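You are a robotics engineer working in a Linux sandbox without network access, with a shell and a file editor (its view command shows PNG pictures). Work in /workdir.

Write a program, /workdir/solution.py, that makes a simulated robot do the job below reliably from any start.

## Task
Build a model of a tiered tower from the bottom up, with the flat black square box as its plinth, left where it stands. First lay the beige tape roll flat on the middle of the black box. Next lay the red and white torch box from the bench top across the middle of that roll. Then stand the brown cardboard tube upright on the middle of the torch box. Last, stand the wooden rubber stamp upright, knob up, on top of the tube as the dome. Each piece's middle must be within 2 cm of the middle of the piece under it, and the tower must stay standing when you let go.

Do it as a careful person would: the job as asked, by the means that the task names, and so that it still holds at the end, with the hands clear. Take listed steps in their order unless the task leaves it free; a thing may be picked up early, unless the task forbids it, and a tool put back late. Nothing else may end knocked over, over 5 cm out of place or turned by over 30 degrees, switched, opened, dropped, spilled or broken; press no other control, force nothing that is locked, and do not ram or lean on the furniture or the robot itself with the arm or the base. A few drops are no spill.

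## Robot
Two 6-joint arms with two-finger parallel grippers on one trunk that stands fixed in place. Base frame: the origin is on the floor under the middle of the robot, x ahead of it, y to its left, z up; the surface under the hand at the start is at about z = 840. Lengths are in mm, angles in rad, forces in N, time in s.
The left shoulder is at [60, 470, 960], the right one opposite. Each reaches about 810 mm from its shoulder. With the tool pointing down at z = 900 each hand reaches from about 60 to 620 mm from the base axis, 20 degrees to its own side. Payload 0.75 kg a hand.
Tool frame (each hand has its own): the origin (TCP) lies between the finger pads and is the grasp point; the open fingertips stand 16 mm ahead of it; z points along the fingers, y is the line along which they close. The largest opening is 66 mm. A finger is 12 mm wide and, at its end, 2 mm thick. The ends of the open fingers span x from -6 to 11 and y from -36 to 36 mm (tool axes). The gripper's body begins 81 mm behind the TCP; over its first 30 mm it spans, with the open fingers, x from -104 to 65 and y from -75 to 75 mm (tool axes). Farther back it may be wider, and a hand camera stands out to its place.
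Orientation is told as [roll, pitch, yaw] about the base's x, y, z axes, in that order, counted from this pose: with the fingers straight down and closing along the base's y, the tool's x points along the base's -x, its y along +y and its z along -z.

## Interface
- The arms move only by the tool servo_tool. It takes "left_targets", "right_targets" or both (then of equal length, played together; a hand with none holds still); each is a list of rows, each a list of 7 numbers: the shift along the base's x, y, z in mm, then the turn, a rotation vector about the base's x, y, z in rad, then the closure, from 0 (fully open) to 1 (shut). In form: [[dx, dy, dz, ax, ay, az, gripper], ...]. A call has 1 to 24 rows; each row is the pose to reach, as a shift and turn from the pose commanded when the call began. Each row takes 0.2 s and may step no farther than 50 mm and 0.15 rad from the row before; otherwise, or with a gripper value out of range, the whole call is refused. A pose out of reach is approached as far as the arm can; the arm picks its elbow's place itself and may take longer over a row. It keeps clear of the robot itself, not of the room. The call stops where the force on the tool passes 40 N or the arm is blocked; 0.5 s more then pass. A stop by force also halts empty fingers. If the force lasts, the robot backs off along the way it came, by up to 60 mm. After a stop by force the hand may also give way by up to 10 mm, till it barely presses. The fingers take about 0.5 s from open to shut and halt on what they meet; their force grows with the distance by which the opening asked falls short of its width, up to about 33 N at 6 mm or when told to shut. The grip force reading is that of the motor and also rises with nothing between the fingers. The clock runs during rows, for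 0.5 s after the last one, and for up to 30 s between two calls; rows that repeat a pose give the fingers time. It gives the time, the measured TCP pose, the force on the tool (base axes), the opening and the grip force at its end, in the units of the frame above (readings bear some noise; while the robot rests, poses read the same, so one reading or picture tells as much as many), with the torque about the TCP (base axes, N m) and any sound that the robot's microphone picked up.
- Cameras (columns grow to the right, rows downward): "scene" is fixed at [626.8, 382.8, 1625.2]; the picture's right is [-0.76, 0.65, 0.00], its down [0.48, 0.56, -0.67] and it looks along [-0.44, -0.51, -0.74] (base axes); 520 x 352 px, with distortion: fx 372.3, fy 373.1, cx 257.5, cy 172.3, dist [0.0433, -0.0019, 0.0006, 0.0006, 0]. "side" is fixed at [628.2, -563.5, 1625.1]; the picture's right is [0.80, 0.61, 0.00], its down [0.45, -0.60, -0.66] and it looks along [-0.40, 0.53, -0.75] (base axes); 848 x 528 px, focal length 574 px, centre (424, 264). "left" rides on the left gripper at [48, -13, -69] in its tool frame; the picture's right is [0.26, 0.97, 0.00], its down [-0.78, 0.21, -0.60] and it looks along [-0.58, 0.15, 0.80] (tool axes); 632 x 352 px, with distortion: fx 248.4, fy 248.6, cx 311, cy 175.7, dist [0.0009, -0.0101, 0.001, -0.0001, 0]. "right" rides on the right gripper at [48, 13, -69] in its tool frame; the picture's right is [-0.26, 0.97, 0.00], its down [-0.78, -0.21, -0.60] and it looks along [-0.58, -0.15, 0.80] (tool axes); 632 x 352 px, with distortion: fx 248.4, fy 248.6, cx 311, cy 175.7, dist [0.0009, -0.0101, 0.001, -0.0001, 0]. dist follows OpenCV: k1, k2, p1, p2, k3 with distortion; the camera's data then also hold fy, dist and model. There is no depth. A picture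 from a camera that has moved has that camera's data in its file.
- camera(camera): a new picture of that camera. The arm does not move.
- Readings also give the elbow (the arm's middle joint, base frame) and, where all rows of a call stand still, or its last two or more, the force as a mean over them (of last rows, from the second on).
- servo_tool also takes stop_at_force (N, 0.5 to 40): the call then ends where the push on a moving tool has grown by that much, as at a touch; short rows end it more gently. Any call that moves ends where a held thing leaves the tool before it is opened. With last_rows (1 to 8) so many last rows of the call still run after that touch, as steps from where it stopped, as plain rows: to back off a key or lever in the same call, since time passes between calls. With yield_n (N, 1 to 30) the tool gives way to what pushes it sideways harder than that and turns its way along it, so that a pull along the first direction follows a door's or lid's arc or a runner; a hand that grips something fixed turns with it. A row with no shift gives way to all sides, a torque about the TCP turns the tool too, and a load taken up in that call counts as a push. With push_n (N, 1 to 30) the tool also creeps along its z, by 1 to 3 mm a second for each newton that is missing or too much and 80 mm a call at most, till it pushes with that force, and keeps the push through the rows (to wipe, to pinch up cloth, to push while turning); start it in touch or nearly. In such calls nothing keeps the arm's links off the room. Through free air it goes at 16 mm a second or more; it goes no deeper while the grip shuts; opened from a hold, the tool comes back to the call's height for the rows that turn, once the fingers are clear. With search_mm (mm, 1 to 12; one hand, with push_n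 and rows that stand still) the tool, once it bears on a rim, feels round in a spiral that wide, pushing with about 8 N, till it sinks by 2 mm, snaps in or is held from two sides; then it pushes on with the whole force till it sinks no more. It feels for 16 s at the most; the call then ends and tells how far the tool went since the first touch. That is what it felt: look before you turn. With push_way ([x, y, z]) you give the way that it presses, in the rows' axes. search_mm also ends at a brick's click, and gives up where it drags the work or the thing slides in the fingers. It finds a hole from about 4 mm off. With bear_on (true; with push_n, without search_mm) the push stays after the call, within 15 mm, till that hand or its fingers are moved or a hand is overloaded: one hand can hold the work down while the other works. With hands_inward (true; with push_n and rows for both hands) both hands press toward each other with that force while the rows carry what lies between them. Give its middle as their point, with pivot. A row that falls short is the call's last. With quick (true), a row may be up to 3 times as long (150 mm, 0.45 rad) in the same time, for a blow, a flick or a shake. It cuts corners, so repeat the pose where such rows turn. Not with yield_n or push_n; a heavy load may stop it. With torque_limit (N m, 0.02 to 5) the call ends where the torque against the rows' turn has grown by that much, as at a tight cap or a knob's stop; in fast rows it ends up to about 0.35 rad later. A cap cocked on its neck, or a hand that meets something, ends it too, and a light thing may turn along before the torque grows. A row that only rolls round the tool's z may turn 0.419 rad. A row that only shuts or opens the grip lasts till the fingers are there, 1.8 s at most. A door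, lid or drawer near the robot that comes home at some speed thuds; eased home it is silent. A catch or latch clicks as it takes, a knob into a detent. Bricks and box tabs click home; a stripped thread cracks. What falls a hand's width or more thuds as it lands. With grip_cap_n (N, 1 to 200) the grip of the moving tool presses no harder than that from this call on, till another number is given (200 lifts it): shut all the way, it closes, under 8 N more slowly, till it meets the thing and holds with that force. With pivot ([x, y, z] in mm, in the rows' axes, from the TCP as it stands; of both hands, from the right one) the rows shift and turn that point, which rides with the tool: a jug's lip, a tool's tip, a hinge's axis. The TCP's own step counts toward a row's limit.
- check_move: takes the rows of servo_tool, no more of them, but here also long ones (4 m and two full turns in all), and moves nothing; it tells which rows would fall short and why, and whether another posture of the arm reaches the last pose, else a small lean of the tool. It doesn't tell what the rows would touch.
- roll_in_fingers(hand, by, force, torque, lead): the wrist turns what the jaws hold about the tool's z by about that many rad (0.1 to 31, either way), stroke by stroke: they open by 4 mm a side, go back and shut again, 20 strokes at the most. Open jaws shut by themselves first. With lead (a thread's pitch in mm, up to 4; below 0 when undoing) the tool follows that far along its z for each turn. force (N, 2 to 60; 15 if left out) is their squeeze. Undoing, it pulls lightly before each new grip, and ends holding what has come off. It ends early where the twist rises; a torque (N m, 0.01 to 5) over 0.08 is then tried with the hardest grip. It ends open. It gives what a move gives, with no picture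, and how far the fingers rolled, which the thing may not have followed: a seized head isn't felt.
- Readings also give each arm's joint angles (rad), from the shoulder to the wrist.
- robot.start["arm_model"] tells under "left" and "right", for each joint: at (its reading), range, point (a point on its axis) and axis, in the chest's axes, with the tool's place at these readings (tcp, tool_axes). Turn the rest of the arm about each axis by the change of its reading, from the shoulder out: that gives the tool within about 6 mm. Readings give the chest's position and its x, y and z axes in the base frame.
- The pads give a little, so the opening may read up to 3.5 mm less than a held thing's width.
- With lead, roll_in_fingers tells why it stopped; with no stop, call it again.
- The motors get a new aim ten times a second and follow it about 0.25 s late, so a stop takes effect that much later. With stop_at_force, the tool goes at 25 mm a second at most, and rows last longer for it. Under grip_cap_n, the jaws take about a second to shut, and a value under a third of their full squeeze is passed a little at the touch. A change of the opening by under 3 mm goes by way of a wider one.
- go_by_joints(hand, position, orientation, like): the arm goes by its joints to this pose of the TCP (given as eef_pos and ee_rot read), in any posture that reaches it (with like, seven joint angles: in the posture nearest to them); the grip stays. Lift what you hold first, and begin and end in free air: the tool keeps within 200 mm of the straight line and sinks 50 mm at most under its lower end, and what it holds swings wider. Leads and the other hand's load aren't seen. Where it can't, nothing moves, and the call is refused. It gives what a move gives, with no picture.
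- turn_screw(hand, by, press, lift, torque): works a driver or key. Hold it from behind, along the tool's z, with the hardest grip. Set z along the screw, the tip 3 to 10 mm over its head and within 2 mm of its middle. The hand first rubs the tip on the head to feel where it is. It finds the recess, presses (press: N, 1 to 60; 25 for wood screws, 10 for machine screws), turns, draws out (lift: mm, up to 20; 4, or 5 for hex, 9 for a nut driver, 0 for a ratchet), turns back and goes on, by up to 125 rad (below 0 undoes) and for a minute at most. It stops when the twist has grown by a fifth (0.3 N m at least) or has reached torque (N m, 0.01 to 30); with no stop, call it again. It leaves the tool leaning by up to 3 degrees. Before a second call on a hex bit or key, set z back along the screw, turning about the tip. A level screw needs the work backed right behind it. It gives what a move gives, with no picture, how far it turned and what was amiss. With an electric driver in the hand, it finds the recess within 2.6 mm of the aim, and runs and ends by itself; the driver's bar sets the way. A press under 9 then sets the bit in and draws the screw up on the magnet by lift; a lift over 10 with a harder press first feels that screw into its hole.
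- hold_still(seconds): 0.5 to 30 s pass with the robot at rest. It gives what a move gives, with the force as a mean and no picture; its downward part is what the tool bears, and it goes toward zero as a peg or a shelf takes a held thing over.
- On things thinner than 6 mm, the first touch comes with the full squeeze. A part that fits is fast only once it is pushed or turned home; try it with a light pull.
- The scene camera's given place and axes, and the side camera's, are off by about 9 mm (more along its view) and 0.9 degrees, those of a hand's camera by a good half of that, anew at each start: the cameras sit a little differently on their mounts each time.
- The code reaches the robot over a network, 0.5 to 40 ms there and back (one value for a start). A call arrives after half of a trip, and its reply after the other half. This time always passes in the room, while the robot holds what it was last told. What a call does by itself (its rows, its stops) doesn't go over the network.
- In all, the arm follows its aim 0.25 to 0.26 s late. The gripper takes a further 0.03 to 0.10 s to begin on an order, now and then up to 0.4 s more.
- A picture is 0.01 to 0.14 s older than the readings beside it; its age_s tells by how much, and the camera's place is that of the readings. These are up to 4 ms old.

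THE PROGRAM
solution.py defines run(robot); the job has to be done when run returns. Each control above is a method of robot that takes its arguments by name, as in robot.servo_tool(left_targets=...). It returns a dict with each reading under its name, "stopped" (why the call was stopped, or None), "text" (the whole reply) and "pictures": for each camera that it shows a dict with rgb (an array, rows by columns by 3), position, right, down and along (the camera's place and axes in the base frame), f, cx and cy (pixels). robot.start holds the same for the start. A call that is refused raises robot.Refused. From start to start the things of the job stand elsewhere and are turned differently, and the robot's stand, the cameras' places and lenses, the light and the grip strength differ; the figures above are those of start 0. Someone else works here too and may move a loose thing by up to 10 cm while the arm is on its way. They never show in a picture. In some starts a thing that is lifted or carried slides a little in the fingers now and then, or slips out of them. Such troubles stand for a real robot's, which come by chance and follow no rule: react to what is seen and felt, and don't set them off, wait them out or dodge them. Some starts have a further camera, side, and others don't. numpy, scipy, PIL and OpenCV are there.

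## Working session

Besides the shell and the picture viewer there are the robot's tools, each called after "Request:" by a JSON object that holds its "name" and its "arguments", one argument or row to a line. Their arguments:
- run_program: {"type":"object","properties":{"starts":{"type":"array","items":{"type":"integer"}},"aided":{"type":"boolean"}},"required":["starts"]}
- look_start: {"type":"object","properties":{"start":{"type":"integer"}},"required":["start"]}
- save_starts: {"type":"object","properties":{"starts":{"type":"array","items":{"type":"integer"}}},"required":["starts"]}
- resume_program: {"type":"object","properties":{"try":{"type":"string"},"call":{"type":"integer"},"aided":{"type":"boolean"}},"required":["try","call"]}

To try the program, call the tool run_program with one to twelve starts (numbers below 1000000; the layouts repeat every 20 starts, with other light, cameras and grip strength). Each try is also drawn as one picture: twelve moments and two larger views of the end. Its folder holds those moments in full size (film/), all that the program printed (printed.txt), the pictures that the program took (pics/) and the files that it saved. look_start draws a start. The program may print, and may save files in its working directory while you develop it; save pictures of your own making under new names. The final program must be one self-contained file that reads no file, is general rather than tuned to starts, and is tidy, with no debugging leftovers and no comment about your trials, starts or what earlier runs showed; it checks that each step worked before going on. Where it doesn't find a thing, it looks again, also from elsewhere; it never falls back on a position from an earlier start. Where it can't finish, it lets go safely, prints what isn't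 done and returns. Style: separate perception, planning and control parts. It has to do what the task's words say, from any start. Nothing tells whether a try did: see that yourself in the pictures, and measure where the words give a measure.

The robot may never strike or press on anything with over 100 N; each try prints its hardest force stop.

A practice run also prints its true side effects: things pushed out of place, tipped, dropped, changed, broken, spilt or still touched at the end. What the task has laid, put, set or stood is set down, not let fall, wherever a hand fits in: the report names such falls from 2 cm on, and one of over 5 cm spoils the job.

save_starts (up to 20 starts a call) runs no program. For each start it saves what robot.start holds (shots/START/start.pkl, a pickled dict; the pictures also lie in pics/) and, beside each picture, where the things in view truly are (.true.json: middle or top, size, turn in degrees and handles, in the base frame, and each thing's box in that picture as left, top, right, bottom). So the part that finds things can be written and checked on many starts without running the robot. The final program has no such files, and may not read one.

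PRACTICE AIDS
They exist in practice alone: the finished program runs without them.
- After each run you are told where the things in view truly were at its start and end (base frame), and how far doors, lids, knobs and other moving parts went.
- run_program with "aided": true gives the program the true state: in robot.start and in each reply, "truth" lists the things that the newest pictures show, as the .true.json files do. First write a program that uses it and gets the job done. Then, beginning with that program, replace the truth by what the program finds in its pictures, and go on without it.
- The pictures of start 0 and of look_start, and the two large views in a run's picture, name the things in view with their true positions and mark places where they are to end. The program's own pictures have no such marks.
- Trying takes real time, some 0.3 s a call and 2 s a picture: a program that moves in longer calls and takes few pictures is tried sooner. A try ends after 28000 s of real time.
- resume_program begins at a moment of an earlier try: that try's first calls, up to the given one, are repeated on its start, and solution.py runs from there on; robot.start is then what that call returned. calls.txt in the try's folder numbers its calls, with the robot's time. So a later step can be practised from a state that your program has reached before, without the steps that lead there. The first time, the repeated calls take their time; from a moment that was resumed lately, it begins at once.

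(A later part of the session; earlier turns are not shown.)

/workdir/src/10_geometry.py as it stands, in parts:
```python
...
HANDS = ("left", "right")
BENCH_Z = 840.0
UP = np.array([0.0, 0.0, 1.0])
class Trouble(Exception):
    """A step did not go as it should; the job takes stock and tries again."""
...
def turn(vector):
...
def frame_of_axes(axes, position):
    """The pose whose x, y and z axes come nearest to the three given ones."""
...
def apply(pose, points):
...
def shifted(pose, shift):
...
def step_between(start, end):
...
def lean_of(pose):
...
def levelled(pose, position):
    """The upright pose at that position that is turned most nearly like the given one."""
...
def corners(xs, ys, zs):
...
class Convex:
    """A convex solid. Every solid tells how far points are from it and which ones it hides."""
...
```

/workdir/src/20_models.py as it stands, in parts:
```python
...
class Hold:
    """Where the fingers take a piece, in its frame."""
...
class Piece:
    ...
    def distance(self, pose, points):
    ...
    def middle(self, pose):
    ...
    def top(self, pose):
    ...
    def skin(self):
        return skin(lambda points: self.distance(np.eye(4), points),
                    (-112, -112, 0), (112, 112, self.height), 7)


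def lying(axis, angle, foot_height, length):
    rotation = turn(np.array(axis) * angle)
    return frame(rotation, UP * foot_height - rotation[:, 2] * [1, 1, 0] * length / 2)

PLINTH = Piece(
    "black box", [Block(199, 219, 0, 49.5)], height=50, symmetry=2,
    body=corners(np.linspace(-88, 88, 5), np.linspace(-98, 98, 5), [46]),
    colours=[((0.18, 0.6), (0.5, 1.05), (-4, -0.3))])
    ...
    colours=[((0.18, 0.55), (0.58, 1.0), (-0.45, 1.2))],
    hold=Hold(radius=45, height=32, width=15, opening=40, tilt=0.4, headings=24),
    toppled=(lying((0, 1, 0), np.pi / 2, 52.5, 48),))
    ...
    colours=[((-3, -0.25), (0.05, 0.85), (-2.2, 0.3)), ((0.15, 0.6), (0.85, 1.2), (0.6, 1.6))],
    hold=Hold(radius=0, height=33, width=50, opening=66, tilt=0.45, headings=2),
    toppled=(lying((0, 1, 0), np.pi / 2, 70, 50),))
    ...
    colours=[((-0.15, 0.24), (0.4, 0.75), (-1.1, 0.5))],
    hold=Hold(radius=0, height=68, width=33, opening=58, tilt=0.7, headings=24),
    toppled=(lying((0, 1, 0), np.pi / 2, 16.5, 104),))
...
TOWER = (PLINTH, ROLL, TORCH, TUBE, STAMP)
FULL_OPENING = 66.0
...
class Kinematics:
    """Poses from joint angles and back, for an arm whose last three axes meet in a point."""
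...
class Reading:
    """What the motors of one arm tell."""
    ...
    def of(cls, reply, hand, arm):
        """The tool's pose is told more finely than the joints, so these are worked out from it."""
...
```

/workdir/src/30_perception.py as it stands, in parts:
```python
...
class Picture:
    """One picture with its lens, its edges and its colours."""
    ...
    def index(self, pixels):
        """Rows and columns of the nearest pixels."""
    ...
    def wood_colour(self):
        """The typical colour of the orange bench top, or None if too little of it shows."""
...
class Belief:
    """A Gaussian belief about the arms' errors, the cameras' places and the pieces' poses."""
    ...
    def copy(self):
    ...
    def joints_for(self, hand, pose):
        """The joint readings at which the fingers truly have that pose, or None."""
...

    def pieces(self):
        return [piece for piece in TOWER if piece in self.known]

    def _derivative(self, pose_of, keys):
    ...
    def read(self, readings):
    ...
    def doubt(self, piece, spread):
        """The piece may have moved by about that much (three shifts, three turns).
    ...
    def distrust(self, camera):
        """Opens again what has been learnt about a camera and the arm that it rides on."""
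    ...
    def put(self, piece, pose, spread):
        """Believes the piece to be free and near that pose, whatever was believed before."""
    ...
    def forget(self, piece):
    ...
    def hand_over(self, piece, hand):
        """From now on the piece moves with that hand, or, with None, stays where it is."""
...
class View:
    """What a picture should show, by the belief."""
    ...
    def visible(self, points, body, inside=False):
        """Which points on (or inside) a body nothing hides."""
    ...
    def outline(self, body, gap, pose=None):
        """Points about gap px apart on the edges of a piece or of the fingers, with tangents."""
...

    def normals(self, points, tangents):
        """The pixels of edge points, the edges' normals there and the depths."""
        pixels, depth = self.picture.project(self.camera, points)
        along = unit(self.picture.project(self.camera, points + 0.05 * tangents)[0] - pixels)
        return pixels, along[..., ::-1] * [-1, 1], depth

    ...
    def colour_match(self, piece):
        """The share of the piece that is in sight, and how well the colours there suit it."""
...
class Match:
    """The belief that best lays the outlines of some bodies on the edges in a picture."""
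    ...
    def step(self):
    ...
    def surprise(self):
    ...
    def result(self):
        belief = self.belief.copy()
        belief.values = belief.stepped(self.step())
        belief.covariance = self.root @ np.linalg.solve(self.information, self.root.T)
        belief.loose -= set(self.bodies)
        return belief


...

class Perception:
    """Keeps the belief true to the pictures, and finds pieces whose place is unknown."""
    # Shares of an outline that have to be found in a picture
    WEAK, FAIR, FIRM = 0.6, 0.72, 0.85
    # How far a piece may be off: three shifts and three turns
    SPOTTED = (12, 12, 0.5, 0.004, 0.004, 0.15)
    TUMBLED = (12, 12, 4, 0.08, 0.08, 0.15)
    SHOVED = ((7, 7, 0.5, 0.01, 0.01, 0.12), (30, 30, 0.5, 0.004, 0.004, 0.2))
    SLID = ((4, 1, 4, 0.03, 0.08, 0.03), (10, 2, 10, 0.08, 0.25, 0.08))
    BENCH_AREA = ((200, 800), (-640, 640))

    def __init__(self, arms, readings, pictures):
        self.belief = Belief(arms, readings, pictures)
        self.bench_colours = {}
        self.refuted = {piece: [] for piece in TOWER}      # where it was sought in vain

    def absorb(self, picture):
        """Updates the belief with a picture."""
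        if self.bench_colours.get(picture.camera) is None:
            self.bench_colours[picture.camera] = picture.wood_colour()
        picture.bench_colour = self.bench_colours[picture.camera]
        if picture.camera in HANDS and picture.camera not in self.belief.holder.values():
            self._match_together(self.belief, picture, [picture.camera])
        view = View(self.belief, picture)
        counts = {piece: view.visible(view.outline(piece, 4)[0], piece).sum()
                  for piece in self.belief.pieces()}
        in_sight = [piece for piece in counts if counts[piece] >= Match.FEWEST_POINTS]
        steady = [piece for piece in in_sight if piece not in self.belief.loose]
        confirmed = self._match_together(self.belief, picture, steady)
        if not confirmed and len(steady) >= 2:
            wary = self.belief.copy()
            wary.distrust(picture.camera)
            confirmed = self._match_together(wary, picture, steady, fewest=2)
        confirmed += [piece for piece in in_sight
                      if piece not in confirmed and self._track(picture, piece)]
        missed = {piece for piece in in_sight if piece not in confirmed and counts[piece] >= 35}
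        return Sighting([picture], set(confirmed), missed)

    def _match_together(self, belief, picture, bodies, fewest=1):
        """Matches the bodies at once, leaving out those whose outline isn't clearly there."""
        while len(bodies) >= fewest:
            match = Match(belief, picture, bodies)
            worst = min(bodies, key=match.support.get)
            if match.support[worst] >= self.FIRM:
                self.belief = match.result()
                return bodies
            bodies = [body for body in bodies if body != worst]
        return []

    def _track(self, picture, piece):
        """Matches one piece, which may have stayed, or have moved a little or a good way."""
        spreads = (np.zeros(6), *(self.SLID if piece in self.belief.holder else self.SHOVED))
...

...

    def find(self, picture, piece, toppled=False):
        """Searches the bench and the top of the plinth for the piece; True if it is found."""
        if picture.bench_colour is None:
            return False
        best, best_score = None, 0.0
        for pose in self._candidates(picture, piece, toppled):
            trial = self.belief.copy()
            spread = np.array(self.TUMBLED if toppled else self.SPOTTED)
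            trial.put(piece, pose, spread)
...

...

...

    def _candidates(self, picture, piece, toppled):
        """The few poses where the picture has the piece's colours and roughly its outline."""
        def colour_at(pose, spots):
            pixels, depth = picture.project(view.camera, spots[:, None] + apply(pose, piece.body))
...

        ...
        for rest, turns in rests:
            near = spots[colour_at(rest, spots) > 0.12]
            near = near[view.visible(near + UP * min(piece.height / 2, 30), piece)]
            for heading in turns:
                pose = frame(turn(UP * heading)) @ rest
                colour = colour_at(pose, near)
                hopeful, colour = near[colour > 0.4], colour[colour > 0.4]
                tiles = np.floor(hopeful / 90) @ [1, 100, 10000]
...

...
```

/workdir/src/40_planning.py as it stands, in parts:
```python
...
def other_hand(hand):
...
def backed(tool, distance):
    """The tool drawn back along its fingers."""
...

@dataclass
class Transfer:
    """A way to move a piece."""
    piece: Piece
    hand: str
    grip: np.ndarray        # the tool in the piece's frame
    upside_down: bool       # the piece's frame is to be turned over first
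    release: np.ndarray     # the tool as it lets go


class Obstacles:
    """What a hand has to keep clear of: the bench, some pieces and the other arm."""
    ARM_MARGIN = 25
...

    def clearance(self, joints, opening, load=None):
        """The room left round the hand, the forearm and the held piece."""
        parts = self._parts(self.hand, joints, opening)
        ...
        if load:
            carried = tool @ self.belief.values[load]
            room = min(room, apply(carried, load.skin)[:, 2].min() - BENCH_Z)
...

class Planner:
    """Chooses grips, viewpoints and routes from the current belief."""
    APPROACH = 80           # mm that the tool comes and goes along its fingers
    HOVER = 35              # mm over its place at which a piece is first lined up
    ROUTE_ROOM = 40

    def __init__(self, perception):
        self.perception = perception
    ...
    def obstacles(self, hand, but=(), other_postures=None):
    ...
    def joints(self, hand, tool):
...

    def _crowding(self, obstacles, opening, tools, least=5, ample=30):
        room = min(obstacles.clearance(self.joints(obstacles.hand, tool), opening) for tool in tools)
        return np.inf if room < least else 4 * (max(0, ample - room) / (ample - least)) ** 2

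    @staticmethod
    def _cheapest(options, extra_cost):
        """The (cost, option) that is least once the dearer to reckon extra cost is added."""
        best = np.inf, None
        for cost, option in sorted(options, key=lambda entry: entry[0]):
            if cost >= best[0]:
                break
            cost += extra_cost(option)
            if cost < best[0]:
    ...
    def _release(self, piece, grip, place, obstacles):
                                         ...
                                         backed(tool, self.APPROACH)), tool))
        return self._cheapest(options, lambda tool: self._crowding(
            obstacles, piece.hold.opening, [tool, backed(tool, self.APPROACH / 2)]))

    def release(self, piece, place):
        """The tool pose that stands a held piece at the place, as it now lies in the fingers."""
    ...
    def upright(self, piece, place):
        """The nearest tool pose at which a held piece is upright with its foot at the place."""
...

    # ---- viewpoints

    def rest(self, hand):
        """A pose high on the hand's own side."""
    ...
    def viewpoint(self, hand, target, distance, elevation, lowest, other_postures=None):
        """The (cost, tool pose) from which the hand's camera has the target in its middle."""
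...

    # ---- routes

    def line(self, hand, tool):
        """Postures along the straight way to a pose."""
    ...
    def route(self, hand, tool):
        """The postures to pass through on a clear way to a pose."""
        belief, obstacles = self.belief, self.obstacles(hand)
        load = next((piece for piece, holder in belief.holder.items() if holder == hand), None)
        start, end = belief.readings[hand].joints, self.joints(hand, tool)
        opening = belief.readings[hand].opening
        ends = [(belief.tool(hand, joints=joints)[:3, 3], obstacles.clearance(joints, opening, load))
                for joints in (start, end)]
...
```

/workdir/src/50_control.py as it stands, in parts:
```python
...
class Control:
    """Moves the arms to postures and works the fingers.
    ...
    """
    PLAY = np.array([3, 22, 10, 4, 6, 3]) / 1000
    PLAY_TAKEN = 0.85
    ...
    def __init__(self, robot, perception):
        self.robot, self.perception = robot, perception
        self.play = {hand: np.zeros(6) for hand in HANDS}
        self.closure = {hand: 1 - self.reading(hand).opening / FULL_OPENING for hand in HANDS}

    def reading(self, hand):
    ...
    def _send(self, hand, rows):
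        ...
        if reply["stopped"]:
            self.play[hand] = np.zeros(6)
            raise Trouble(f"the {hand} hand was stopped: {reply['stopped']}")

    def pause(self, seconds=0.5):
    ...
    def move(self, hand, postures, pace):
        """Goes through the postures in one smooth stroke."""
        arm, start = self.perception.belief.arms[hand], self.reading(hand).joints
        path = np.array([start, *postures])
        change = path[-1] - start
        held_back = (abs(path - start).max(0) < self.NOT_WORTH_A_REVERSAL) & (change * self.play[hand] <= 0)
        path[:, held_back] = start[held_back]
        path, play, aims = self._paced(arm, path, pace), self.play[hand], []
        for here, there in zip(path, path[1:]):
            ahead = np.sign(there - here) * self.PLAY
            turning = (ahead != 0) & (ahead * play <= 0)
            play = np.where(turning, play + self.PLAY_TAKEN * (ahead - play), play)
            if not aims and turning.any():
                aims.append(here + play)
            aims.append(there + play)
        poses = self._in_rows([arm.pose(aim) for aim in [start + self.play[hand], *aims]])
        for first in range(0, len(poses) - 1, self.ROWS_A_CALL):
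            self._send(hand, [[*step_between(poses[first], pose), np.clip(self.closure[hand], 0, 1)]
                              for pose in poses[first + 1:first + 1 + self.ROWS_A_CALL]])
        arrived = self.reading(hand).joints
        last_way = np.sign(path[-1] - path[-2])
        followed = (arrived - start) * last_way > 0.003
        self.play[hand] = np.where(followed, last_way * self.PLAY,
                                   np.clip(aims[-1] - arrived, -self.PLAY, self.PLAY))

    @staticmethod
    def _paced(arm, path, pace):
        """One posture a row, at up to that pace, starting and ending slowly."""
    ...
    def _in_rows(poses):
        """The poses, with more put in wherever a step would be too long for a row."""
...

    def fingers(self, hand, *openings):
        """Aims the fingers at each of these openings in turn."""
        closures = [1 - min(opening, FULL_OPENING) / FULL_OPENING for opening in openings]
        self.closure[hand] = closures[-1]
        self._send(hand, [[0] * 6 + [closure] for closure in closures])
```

View /workdir/v/a.png

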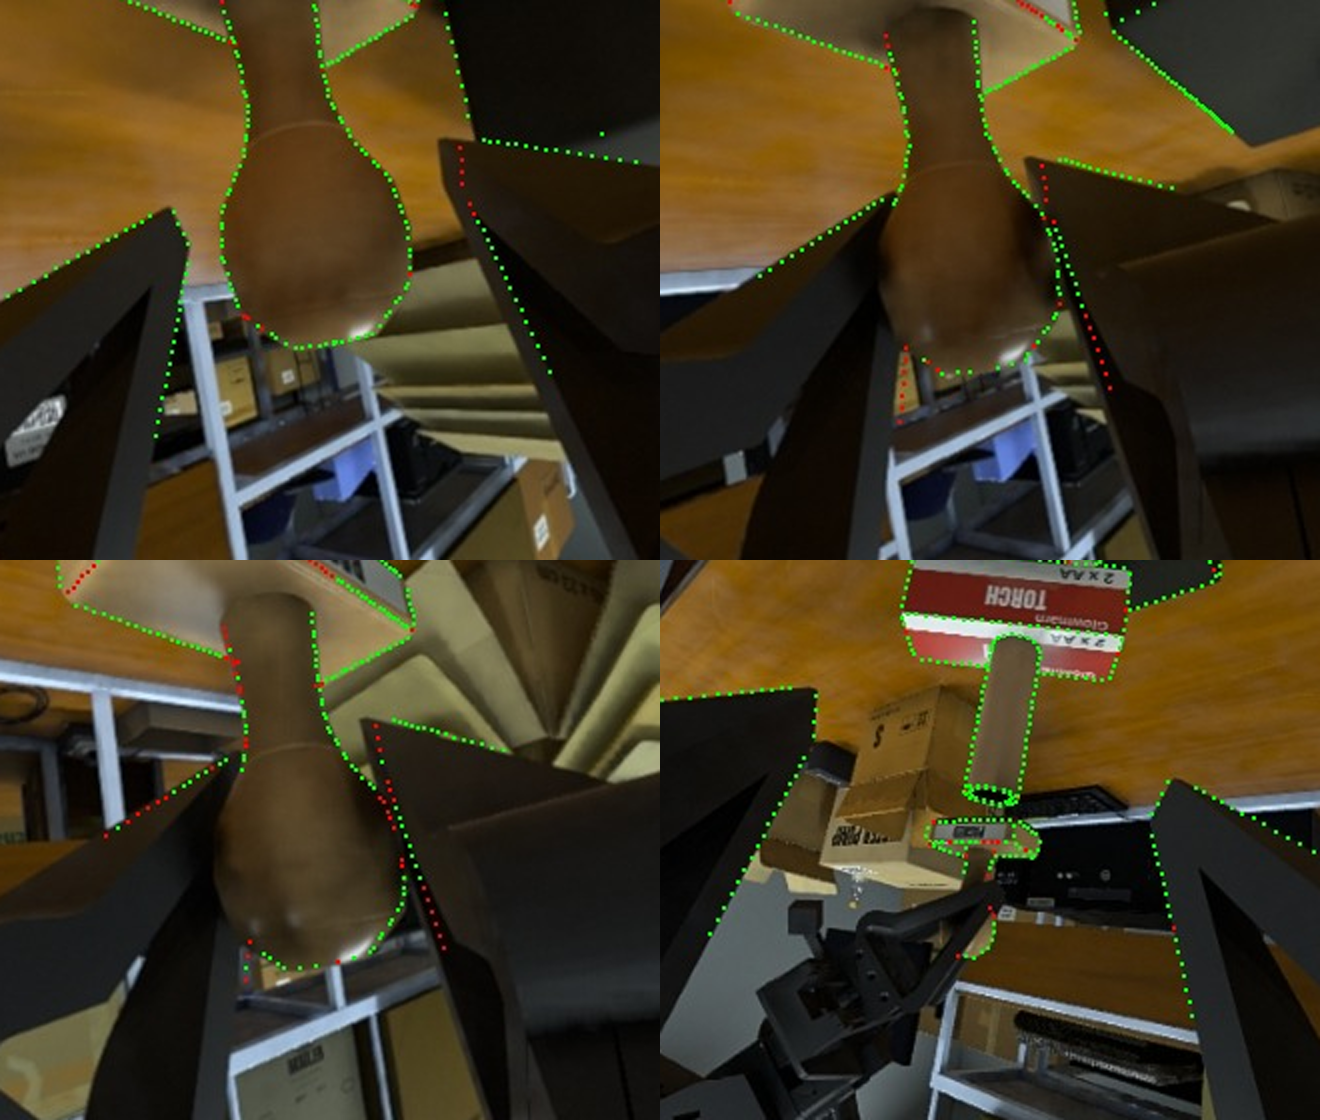

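```bash
cd /workdir && cp -r src src_bak_ctx3 && python - <<'EOF'
import re
p='src/30_perception.py'; s=open(p).read()
i=s.index('@dataclass\nclass Sighting:'); j=s.index('    def _candidates(self, picture, piece, toppled):')
new='''class Perception:
    """Keeps the belief true to the pictures, and finds pieces whose place is unknown."""
    # Shares of an outline that have to be found in a picture
    WEAK, FAIR, FIRM = 0.6, 0.72, 0.85
    PLAIN_SIGHT = 35        # edge points
    # How far a piece may be off: three shifts and three turns
    SPOTTED = (12, 12, 0.5, 0.004, 0.004, 0.15)
    TUMBLED = (12, 12, 4, 0.08, 0.08, 0.15)
    SHOVED = ((7, 7, 0.5, 0.01, 0.01, 0.12), (30, 30, 0.5, 0.004, 0.004, 0.2))
    SLID = ((4, 1, 4, 0.03, 0.08, 0.03), (10, 2, 10, 0.08, 0.25, 0.08))
    BENCH_AREA = ((200, 800), (-640, 640))
    NEARBY = 140

    def __init__(self, arms, readings, pictures):
        self.belief = Belief(arms, readings, pictures)
        self.bench_colours = {}
        self.suspect = set()        # pieces whose believed pose wants a close look
        self.last_places = {}       # of pieces that were lost
        self.refuted = {piece: [] for piece in TOWER}      # where each was sought in vain

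    def absorb(self, pictures, toppled=True):
        """Takes in pictures of one moment. Gives the pieces that a hand's camera has confirmed."""
        witnesses, missed = {piece: set() for piece in TOWER}, set()
        for picture in pictures:
            confirmed, unconfirmed = self._follow(picture)
            missed.update(unconfirmed)
            for piece in confirmed:
                witnesses[piece].add(picture.camera)
        for piece in TOWER:
            if piece not in self.belief.known:
                witnesses[piece] = self._find(pictures, piece, toppled)
                self.suspect.add(piece)
            elif piece in missed and not witnesses[piece]:
                self.suspect.add(piece)
                if piece not in self.belief.holder:
                    witnesses[piece] = self._find(pictures, piece, toppled, self.belief.middle(piece))
        confirmed = {piece for piece in TOWER if witnesses[piece] & set(HANDS)}
        for support, piece in reversed(list(itertools.pairwise(TOWER))):
            if piece in confirmed and self.belief.stands_on(piece, support, within=20):
                confirmed.add(support)
        self.suspect -= confirmed
        return confirmed

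    def lose(self, piece, refuted=False):
        """The piece has left the hand or, if refuted, is not where it was believed to be."""
        place = self.last_places[piece] = self.belief.middle(piece)
        self.refuted[piece] = self.refuted[piece] + [place] if refuted else []
        self.belief.forget(piece)

    # ---- following known pieces

    def _follow(self, picture):
        """Gives the pieces that the picture confirms, and those that it should but doesn't show."""
        if self.bench_colours.get(picture.camera) is None:
            self.bench_colours[picture.camera] = picture.wood_colour()
        picture.bench_colour = self.bench_colours[picture.camera]
        if picture.camera in HANDS and not self.belief.load(picture.camera):
            self._match_together(self.belief, picture, [picture.camera])
        view = View(self.belief, picture)
        counts = {piece: view.count(piece) for piece in self.belief.pieces()}
        in_sight = [piece for piece in counts if counts[piece] >= Match.FEWEST_POINTS]
        steady = [piece for piece in in_sight if piece not in self.belief.loose]
        confirmed = self._match_together(self.belief, picture, steady)
        if not confirmed and len(steady) >= 2:
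            wary = self.belief.copy()
            wary.distrust(picture.camera)
            confirmed = self._match_together(wary, picture, steady, fewest=2)
        confirmed += [piece for piece in in_sight
                      if piece not in confirmed and self._track(picture, piece)]
        return confirmed, [piece for piece in in_sight
                           if piece not in confirmed and counts[piece] >= self.PLAIN_SIGHT]

    def _match_together(self, belief, picture, bodies, fewest=1):
        """Matches the bodies at once, leaving out those whose outline isn't clearly there."""
        while len(bodies) >= fewest:
            match = Match(belief, picture, bodies)
            worst = min(bodies, key=match.support.get)
            if match.support[worst] >= self.FIRM:
                self.belief = match.result()
                return bodies
            bodies = [body for body in bodies if body != worst]
        return []

    def _track(self, picture, piece):
        """Matches one piece, which may have stayed, or have moved a little or a good way."""
        spreads = (np.zeros(6), *(self.SLID if piece in self.belief.holder else self.SHOVED))
        best, best_score = None, 0.0
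        for rank, spread in enumerate(spreads):
            trial = self.belief.copy()
            trial.doubt(piece, spread)
            match = Match(trial, picture, [piece])
            support, trial = match.support[piece], match.result()
            score = support - 0.07 * rank
            enough = (support >= self.FAIR and match.count[piece] >= self.PLAIN_SIGHT if rank
                      else support >= self.WEAK)
            if enough and score > best_score and View(trial, picture).colour_match(piece)[1] > 0.3:
                best, best_score = trial, score
            if best_score >= self.FIRM:
                break
        if best is not None:
            self.belief = best
        return best is not None

    # ---- finding pieces

    def _find(self, pictures, piece, toppled, near=None):
        """Searches for the piece, maybe only near a place. Gives the cameras that show it."""
        best, best_score, best_witnesses = self.belief, 0.85, set()
        for picture in pictures:
            for pose in self._candidates(picture, piece, toppled, near):
                score, trial = self._fit(picture, piece, pose, toppled)
                witnesses = {picture.camera}
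                for other in pictures if score else ():
                    if other is not picture and View(trial, other).count(piece) >= Match.FEWEST_POINTS:
                        match = Match(trial, other, [piece])
                        score += match.support[piece] - self.FAIR
                        if match.support[piece] >= self.FAIR:
                            trial = match.result()
                            witnesses.add(other.camera)
                if score > best_score:
                    best, best_score, best_witnesses = trial, score, witnesses
        self.belief = best
        return best_witnesses

    def _fit(self, picture, piece, pose, toppled):
        """How well the picture shows the piece near that pose (0 if not), and the belief then."""
        trial, spread = self.belief.copy(), np.array(self.TUMBLED if toppled else self.SPOTTED)
        trial.put(piece, pose, spread)
        match = Match(trial, picture, [piece])
        if match.support[piece] < self.WEAK:
            return 0.0, trial
        trial.put(piece, pose, spread * [10, 10, 1, 1, 1, 4])
        match = Match(trial, picture, [piece], match.step())
        trial = match.result()
        share, colour = View(trial, picture).colour_match(piece)
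        if (match.support[piece] < self.FAIR or match.count[piece] < 30 or colour < 0.45
                or share < 0.5 or not self._may_be(trial, piece, picture)):
            return 0.0, trial
        return match.support[piece] + 0.4 * colour - 0.01 * match.surprise(), trial

    def _may_be(self, belief, piece, picture):
        """It has room there, and no closer look than this has shown that place empty."""
        if picture.camera not in HANDS and any(norm(belief.middle(piece) - place) < 20
                                               for place in self.refuted[piece]):
            return False
        inside = apply(belief.pose(piece), piece.body)
        return all(other.distance(belief.pose(other), inside).min() > -3
                   for other in belief.pieces() if other is not piece and other not in self.suspect)

    def _spots(self, piece, near):
        """A grid of points on the surfaces where the piece may rest."""
        spacing = 10 if piece is PLINTH else 5
        spots = corners(*[np.arange(*span, spacing) for span in self.BENCH_AREA], [BENCH_Z])
        if near is not None:
            spots = spots[norm(spots[:, :2] - near[:2], axis=1) < self.NEARBY]
        for lower in TOWER[:TOWER.index(piece)]:
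            if lower in self.belief.known and lower not in self.belief.holder:
                pose = self.belief.pose(lower)
                level = np.c_[spots[:, :2], np.full(len(spots), lower.middle(pose)[2])]
                spots[lower.hull.distance(apply(inv(pose), level)) < 0, 2] = lower.top(pose)[2]
        return spots

'''
s=s[:i]+new+s[j:]
s=s.replace('''    def _candidates(self, picture, piece, toppled):
        """The few poses where the picture has the piece's colours and roughly its outline."""
''','''    def _candidates(self, picture, piece, toppled, near):
        """The few poses where the picture has the piece's colours and roughly its outline."""
''')
s=s.replace('''        belief = self.belief.copy()
        belief.forget(piece)
        view, spots = View(belief, picture), self._spots(10 if piece is PLINTH else 5)
''','''        if picture.bench_colour is None:
            return []
        belief = self.belief.copy()
        belief.forget(piece)
        view, spots = View(belief, picture), self._spots(piece, near)
''')
s=s.replace('''            near = spots[colour_at(rest, spots) > 0.12]
            near = near[view.visible(near + UP * min(piece.height / 2, 30), piece)]
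''','''            tinted = spots[colour_at(rest, spots) > 0.12]
            tinted = tinted[view.visible(tinted + UP * min(piece.height / 2, 30), piece)]
''').replace('''                colour = colour_at(pose, near)
                hopeful, colour = near[colour > 0.4], colour[colour > 0.4]''','''                colour = colour_at(pose, tinted)
                hopeful, colour = tinted[colour > 0.4], colour[colour > 0.4]''')
s=s.replace('''    def pieces(self):
        return [piece for piece in TOWER if piece in self.known]
''','''    def middle(self, piece):
        return piece.middle(self.pose(piece))

    def pieces(self):
        return [piece for piece in TOWER if piece in self.known]

    def load(self, hand):
        return next((piece for piece, holder in self.holder.items() if holder == hand), None)

    def stands_on(self, piece, support, within):
        """Whether the piece stands free and upright on the support, that near to its middle."""
        if not {piece, support} <= self.known - set(self.holder):
            return False
        offset = self.middle(piece) - self.middle(support)
        return (norm(offset[:2]) <= within and lean_of(self.pose(piece)) < 0.12
                and abs(offset[2] - (piece.height + support.height) / 2) < 7)
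''')
s=s.replace('''    def normals(self, points, tangents):
        """The pixels of edge''','''    def count(self, body):
        """How many of its edge points are in sight."""
        return self.visible(self.outline(body, 4)[0], body).sum()

    def normals(self, points, tangents):
        """The pixels of edge''')
open(p,'w').write(s)

p='src/20_models.py'; s=open(p).read()
s=s.replace('''                    (-112, -112, 0), (112, 112, self.height), 7)
''','''                    (-112, -112, 0), (112, 112, self.height), 7)

    @functools.cached_property
    def hull(self):
        return Convex(self.skin)
''')
s=s.replace("Hold(radius=45, height=32,","Hold(radius=45, height=27,").replace("Hold(radius=0, height=33, width=50","Hold(radius=0, height=25, width=50").replace("Hold(radius=0, height=68, width=33","Hold(radius=0, height=62, width=33")
open(p,'w').write(s)

p='src/40_planning.py'; s=open(p).read()
s=s.replace('''@dataclass
class Transfer:''','''@dataclass
class Site:
    """Where a piece is to stand: on another piece, or else on a spot of the bench."""
    support: Piece = None
    spot: np.ndarray = None

    def place(self, belief):
        return self.support.top(belief.pose(self.support)) if self.support else self.spot


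@dataclass
class Transfer:''')
s=s.replace('''    def clearance(self, joints, opening, load=None):
        """The room left round the hand, the forearm and the held piece."""''','''    def clearance(self, joints, opening, load=None, grip=None):
        """The room left round the hand, the forearm and a piece held in that grip."""''')
s=s.replace("carried = tool @ self.belief.values[load]","carried = tool @ inv(grip)")
s=s.replace("HOVER = 35 ","HOVER = 45 ")
s=s.replace('''    def _crowding(self, obstacles, opening, tools, least=5, ample=30):
        room = min(obstacles.clearance(self.joints(obstacles.hand, tool), opening) for tool in tools)
''','''    def _crowding(self, obstacles, opening, tools, *load, least=5, ample=30):
        room = min(obstacles.clearance(self.joints(obstacles.hand, tool), opening, *load)
                   for tool in tools)
''')
s=s.replace('''        return self._cheapest(options, lambda tool: self._crowding(
            obstacles, piece.hold.opening, [tool, backed(tool, self.APPROACH / 2)]))
''','''        opening = piece.hold.opening
        return self._cheapest(options, lambda tool: (
            self._crowding(obstacles, opening, [tool, backed(tool, self.APPROACH / 2)])
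            + self._crowding(obstacles, opening, [shifted(tool, UP * 20)], piece, grip, ample=15)))
''')
s=s.replace('''    # ---- viewpoints
''','''    def in_the_way(self, piece, site):
        """The highest of the later pieces that lies on this one or where it is to go, or None."""
        belief, place = self.belief, site.place(self.belief)
        reach = norm(piece.skin[:, :2], axis=1).max() + 15

        def hinders(other):
            points = apply(belief.pose(other), other.skin)
            aloft = points[:, 2].min() > belief.middle(piece)[2]
            return (aloft and piece.distance(belief.pose(piece), points).min() < 60
                    or ((norm(points[:, :2] - place[:2], axis=1) < reach)
                        & (points[:, 2] > place[2] + 4)).any())

        return max(filter(hinders, TOWER[TOWER.index(piece) + 1:]), default=None,
                   key=lambda other: belief.middle(other)[2])

    # ---- viewpoints
''')
s=s.replace('''    # ---- routes
''','''    def viewpoints(self, target, distance, elevation):
        """A (hand, tool pose) for each free hand that can look at the target, the best first."""
        lowest = self.LOW if self.belief.known >= set(TOWER) else self.HIGH
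        views = [(*self.viewpoint(hand, target, distance, elevation, lowest), hand)
                 for hand in HANDS if not self.belief.load(hand)]
        return [(hand, tool) for _, tool, hand in sorted(views, key=lambda view: view[0])
                if tool is not None]

    def lookout(self, plan, place):
        """A tool pose from which the other hand sees the place and is out of a transfer's way."""
        watcher, grip = other_hand(plan.hand), self.belief.pose(plan.piece) @ plan.grip
        postures = [self.belief.joints_for(plan.hand, tool) for tool in (
            self.belief.tool(plan.hand), grip, plan.release, shifted(plan.release, UP * self.HOVER))]
        postures = [joints for joints in postures if joints is not None]
        _, tool = self.viewpoint(watcher, place, 250, 0.45, self.LOW, postures)
        return self.rest(watcher) if tool is None else tool

    # ---- routes
''')
s=s.replace("    ROUTE_ROOM = 40\n","    ROUTE_ROOM = 40\n    LOW, HIGH = 990, 1050   # least height of a hand that looks; HIGH clears any unseen piece\n")
s=s.replace('''        load = next((piece for piece, holder in belief.holder.items() if holder == hand), None)
''','''        piece = belief.load(hand)
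        load = (piece, inv(belief.values[piece])) if piece else ()
''').replace("obstacles.clearance(joints, opening, load))","obstacles.clearance(joints, opening, *load))")
open(p,'w').write(s)

p='src/50_control.py'; s=open(p).read()
s=s.replace("PLAY = np.array([3, 22, 10, 4, 6, 3]) / 1000","PLAY = np.array([2, 23, 6, 3, 4, 4]) / 1000")
s=s.replace("self.play = {hand: np.zeros(6) for hand in HANDS}","self.aim = {hand: self.reading(hand).joints for hand in HANDS}")
s=s.replace("            self.play[hand] = np.zeros(6)\n","            self.aim[hand] = self.reading(hand).joints\n")
i=s.index('        arm, start = self.perception.belief.arms[hand]'); j=s.index('    @staticmethod\n    def _paced')
s=s[:i]+'''        arm, start = self.perception.belief.arms[hand], self.reading(hand).joints
        play = np.clip(self.aim[hand] - start, -self.PLAY, self.PLAY)
        path = np.array([start, *postures])
        held_back = ((abs(path - start).max(0) < self.NOT_WORTH_A_REVERSAL)
                     & ((path[-1] - start) * play <= 0))
        path[:, held_back] = start[held_back]
        path, aims = self._paced(arm, path, pace), [start + play]
        for here, there in itertools.pairwise(path):
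            ahead = np.sign(there - here) * self.PLAY
            slack = np.where(ahead != 0, ahead - play, 0)
            play = play + self.PLAY_TAKEN * slack
            if len(aims) == 1 and abs(slack).max() > 0.005:
                aims.append(here + play)
            aims.append(there + play)
        poses = self._in_rows([arm.pose(aim) for aim in aims])
        for first in range(0, len(poses) - 1, self.ROWS_A_CALL):
            self._send(hand, [[*step_between(poses[first], pose), self.closure[hand]]
                              for pose in poses[first + 1:first + 1 + self.ROWS_A_CALL]])
        arrived, last_way = self.reading(hand).joints, np.sign(path[-1] - path[-2])
        followed = (arrived - start) * last_way > 0.003
        self.aim[hand] = np.where(followed, arrived + last_way * self.PLAY, aims[-1])

'''+s[j:]
s=s.replace("self.closure = {hand: 1 - self.reading(hand).opening / FULL_OPENING for hand in HANDS}","self.closure = {hand: self._closure(self.reading(hand).opening) for hand in HANDS}")
s=s.replace('''    def fingers(self, hand, *openings):
        """Aims the fingers at each of these openings in turn."""
        closures = [1 - min(opening, FULL_OPENING) / FULL_OPENING for opening in openings]
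''','''    @staticmethod
    def _closure(opening):
        return float(np.clip(1 - opening / FULL_OPENING, 0, 1))

    def fingers(self, hand, *openings):
        """Aims the fingers at each of these openings in turn."""
        closures = [self._closure(opening) for opening in openings]
''')
open(p,'w').write(s)
EOF
python --version; grep -n "PLAY_TAKEN" src/50_control.py
```

```text
Python 3.13.15
12:    PLAY_TAKEN = 0.85
57:            play = play + self.PLAY_TAKEN * slack
```

```bash
cd /workdir && python - <<'EOF'
p='src/40_planning.py'; s=open(p).read()
i=s.index("        def hinders(other):"); j=s.index("        return max(filter(hinders")
s=s[:i]+'''        def hinders(other):
            points = apply(belief.pose(other), other.skin)
            return any(((norm(points[:, :2] - over[:2], axis=1) < reach)
                        & (points[:, 2] > over[2] + 4)).any() and points[:, 2].min() > BENCH_Z + 15
                       for over in (place, belief.middle(piece)))

'''+s[j:]
open(p,'w').write(s)
EOF
cat > src/60_job.py <<'EOF'
class Skills:
    """Looking, taking and setting down. Each step is checked; one that fails raises Trouble."""
    MOVED = 15              # mm that a piece may be from where its grip was planned
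    LINED_UP = 5.0          # mm that a held piece may be beside its place
    PRESS = 1.5             # mm that a piece is lowered beyond its support
    # How far a piece may shift and turn: in the fingers, along the tool's axes, and when let go
    WHEN_GRIPPED = (2, 2.5, 2, 0.03, 0.03, 0.04)
    WHEN_CARRIED = (4, 0.7, 6, 0.02, 0.06, 0.02)
    WHEN_LOWERED = (1, 0.3, 1.5, 0.008, 0.02, 0.008)
    WHEN_LET_GO = (3, 3, 1, 0.01, 0.01, 0.05)

    def __init__(self, control, perception, planner, fixed_cameras):
        self.control, self.perception, self.planner = control, perception, planner
        self.fixed_cameras = fixed_cameras
        self.taken_from = {}        # the pose of each held piece before it was lifted

    @property
    def belief(self):
        return self.perception.belief

    # ---- moving

    def travel(self, hand, tool):
        for posture in self.planner.route(hand, tool):
            self.control.move(hand, [posture], Control.BRISK)

    def glide(self, hand, tool):
        far = norm(tool[:3, 3] - self.belief.tool(hand)[:3, 3]) > 15
        self.control.move(hand, self.planner.line(hand, tool),
                          Control.CAREFUL if far else Control.GENTLE)

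    def withdraw(self, hand):
        """Takes an empty hand out from among the pieces."""
        self.control.fingers(hand, self.control.reading(hand).opening + 15)
        for tool in self.planner.way_out(hand):
            self.glide(hand, tool)
        self.control.fingers(hand, FULL_OPENING)

    def park(self):
        for hand in HANDS:
            if norm(self.belief.tool(hand)[:3, 3] - self.planner.rest(hand)[:3, 3]) > 30:
                self.travel(hand, self.planner.rest(hand))

    # ---- looking

    def look(self, *cameras):
        """Gives the pieces that are confirmed to be where they are then believed to be."""
        self.control.pause()
        return self.perception.absorb([self.control.picture(camera) for camera in cameras])

    def confirm(self, piece, *cameras):
        if piece not in self.look(*cameras):
            self.perception.suspect.add(piece)
            raise Trouble(f"the {piece.name} is not seen where it should be")

    def inspect(self, piece, first_hand=None):
        """Looks at a piece from near by; one that isn't there counts as lost."""
        for distance, elevation in ((270, 0.75), (330, 0.35)):
            views = self.planner.viewpoints(self.belief.middle(piece), distance, elevation)
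            for hand, tool in sorted(views, key=lambda view: view[0] != first_hand):
                self.travel(hand, tool)
                if piece in self.look(hand, *self.fixed_cameras):
                    return
                if piece in self.perception.suspect and self.perception.missed_in_plain_sight(piece):
                    break
        self.perception.lose(piece, refuted=True)
        raise Trouble(f"the {piece.name} is not where it was")

    def search(self, piece):
        """Looks from ever more places till the piece is found; False if it never is."""
        self.park()
        self.look(*self.fixed_cameras, *HANDS)
        for target in self.planner.search_targets(self.perception.last_places.get(piece)):
            for hand, tool in self.planner.viewpoints(target, 330, 0.9):
                if piece in self.belief.known:
                    return True
                self.travel(hand, tool)
                self.look(hand, *self.fixed_cameras)
        return piece in self.belief.known

    # ---- taking

    def take(self, plan, site):
        hand, piece = plan.hand, plan.piece
        planned_at = self.belief.middle(piece)

        def checked_grip(back):
            self.confirm(piece, hand)
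            if norm(self.belief.middle(piece) - planned_at) > self.MOVED:
                raise Trouble(f"the {piece.name} has moved")
            return backed(self.belief.pose(piece) @ plan.grip, back)

        if plan.upside_down:
            self.belief.turn_over(piece)
        self.travel(other_hand(hand), self.planner.lookout(plan, site.place(self.belief)))
        self.look(other_hand(hand))
        _, tool = self.planner.viewpoint(hand, planned_at, 270, 0.75, Planner.LOW)
        if tool is not None:
            self.travel(hand, tool)
        self.travel(hand, checked_grip(Planner.APPROACH))
        self.control.fingers(hand, piece.hold.opening)
        self.glide(hand, checked_grip(50))
        for back, onward in ((50, 22), (22, 0), (0, None)):
            tool = checked_grip(back)
            for _ in range(2):
                if self._near(hand, tool, along=4 if onward is None else 15):
                    break
                self.glide(hand, tool)
                tool = checked_grip(back)
            if onward is not None:
                self.glide(hand, backed(tool, onward - back))
        self._grip(hand, piece)
        self.glide(hand, shifted(self.belief.tool(hand), UP * 35))
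        self._watch(piece, self.WHEN_CARRIED, hand)

    def _near(self, hand, tool, along):
        """Whether the fingers are that near to the pose along their length, and well centred."""
        error = apply(inv(tool), self.belief.tool(hand)[:3, 3])
        return (abs(error) < [max(3.5, along / 2), 3.0, along]).all()

    def _grip(self, hand, piece):
        width = piece.hold.width
        self.control.fingers(hand, width + 5, width - 2, 0)
        if not -8 < self.control.reading(hand).opening - width < 5:
            self.control.fingers(hand, piece.hold.opening)
            self.perception.suspect.add(piece)
            raise Trouble(f"the fingers did not close on the {piece.name}")
        self.taken_from[piece] = self.belief.pose(piece)
        self.belief.hand_over(piece, hand)
        self.belief.doubt(piece, self.WHEN_GRIPPED)

    def holds(self, hand):
        return self.control.reading(hand).opening > 0.4 * self.belief.load(hand).hold.width

    def _watch(self, piece, spread, *cameras):
        """Looks how a held piece now lies in the fingers. Gives the confirmed pieces."""
        self.belief.doubt(piece, spread)
        confirmed = self.look(*cameras)
        if not self.holds(self.belief.holder[piece]):
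            raise Trouble(f"the {piece.name} has slipped out")
        return confirmed

    # ---- setting down

    def stand(self, piece, site):
        """Lowers a held piece upright on to the site, steered by both hands' cameras."""
        hand, pushes = self.belief.holder[piece], 0
        aside, gap, lean = np.array([np.inf, 0]), np.inf, 0
        for _ in range(14):
            place, tool, spread = site.place(self.belief), self.belief.tool(hand), self.WHEN_LOWERED
            amiss = norm(aside) > self.LINED_UP + 2 * (gap < 3) or lean > 0.05
            if amiss and gap < 3:
                self.glide(hand, shifted(tool, UP * 12))
            elif norm(aside) > 25:
                self.travel(hand, shifted(self.planner.release(piece, place), UP * Planner.HOVER))
                spread = self.WHEN_CARRIED
            elif amiss or gap > 20:
                self.glide(hand, self.planner.upright(piece, place + UP * min(max(gap - 4, 8), 14)))
            elif gap > 1 + 1.5 * pushes:
                self.glide(hand, shifted(tool, np.r_[-aside * (gap > 5), -gap - self.PRESS]))
                pushes += 1
            else:
                pose = self.belief.pose(piece)
                return self._let_go(piece, levelled(pose, np.r_[pose[:2, 3], place[2]]))
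            confirmed = self._watch(piece, spread, other_hand(hand), hand)
            if piece not in confirmed or site.support in self.perception.suspect:
                raise Trouble(f"the {piece.name} cannot be seen over its place")
            pose = self.belief.pose(piece)
            offset = pose[:3, 3] - site.place(self.belief)
            aside, gap, lean = offset[:2], offset[2], lean_of(pose)
        raise Trouble(f"the {piece.name} could not be lined up")

    def put_back(self, piece):
        """Returns a held piece to where it was taken from."""
        hand = self.belief.holder[piece]
        tool = self.taken_from[piece] @ inv(self.belief.values[piece])
        if norm(tool[:2, 3] - self.belief.tool(hand)[:2, 3]) > 20:
            self.glide(hand, shifted(self.belief.tool(hand), UP * 25))
            self.travel(hand, shifted(tool, UP * Planner.HOVER))
        for height in (12, -self.PRESS):
            self._watch(piece, self.WHEN_LOWERED, hand)
            self.glide(hand, shifted(self.taken_from[piece] @ inv(self.belief.values[piece]),
                                     UP * height))
        self._let_go(piece, self.belief.pose(piece))

    def _let_go(self, piece, pose):
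        hand = self.belief.holder[piece]
        width = self.control.reading(hand).opening
        self.belief.put(piece, pose, self.WHEN_LET_GO)
        self.perception.suspect.add(piece)
        self.control.fingers(hand, width - 1, width + 4, width + 10, piece.hold.opening)
        self.glide(hand, backed(self.belief.tool(hand), Planner.APPROACH))
        self.control.fingers(hand, FULL_OPENING)
        self.look(other_hand(hand), hand)


# ======================================================================================
# The job
# ======================================================================================

class Job:
    """Takes stock, moves the next piece, and goes on until the tower is seen to stand."""
    MOST_TROUBLES = 12
    MOST_STEPS = 30
    CENTRED = 13            # mm that a piece may be off the middle of the one under it

    def __init__(self, robot):
        start = robot.start
        chest = frame_of_axes(start["chest axes"], start["chest position"])
        arms = {hand: Kinematics(start["arm_model"][hand], chest) for hand in HANDS}
        readings = {hand: Reading.of(start, hand, arms[hand]) for hand in HANDS}
        pictures = {camera: Picture(camera, data) for camera, data in start["pictures"].items()}
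        fixed_cameras = sorted(set(pictures) - set(HANDS))
        self.perception = Perception(arms, readings, pictures)
        self.planner = Planner(self.perception)
        self.skills = Skills(Control(robot, self.perception), self.perception, self.planner,
                             fixed_cameras)
        for camera in [*fixed_cameras, *HANDS]:
            self.perception.absorb([pictures[camera]], toppled=False)
        self.homes = {}     # a spot of the bench that each piece has stood on

    @property
    def belief(self):
        return self.perception.belief

    def run(self):
        troubles = 0
        for _ in range(self.MOST_STEPS):
            try:
                self.recover(needed=troubles > self.recovered)
            except Trouble as trouble:
                pass
EOF
```

```text
(no output)
```

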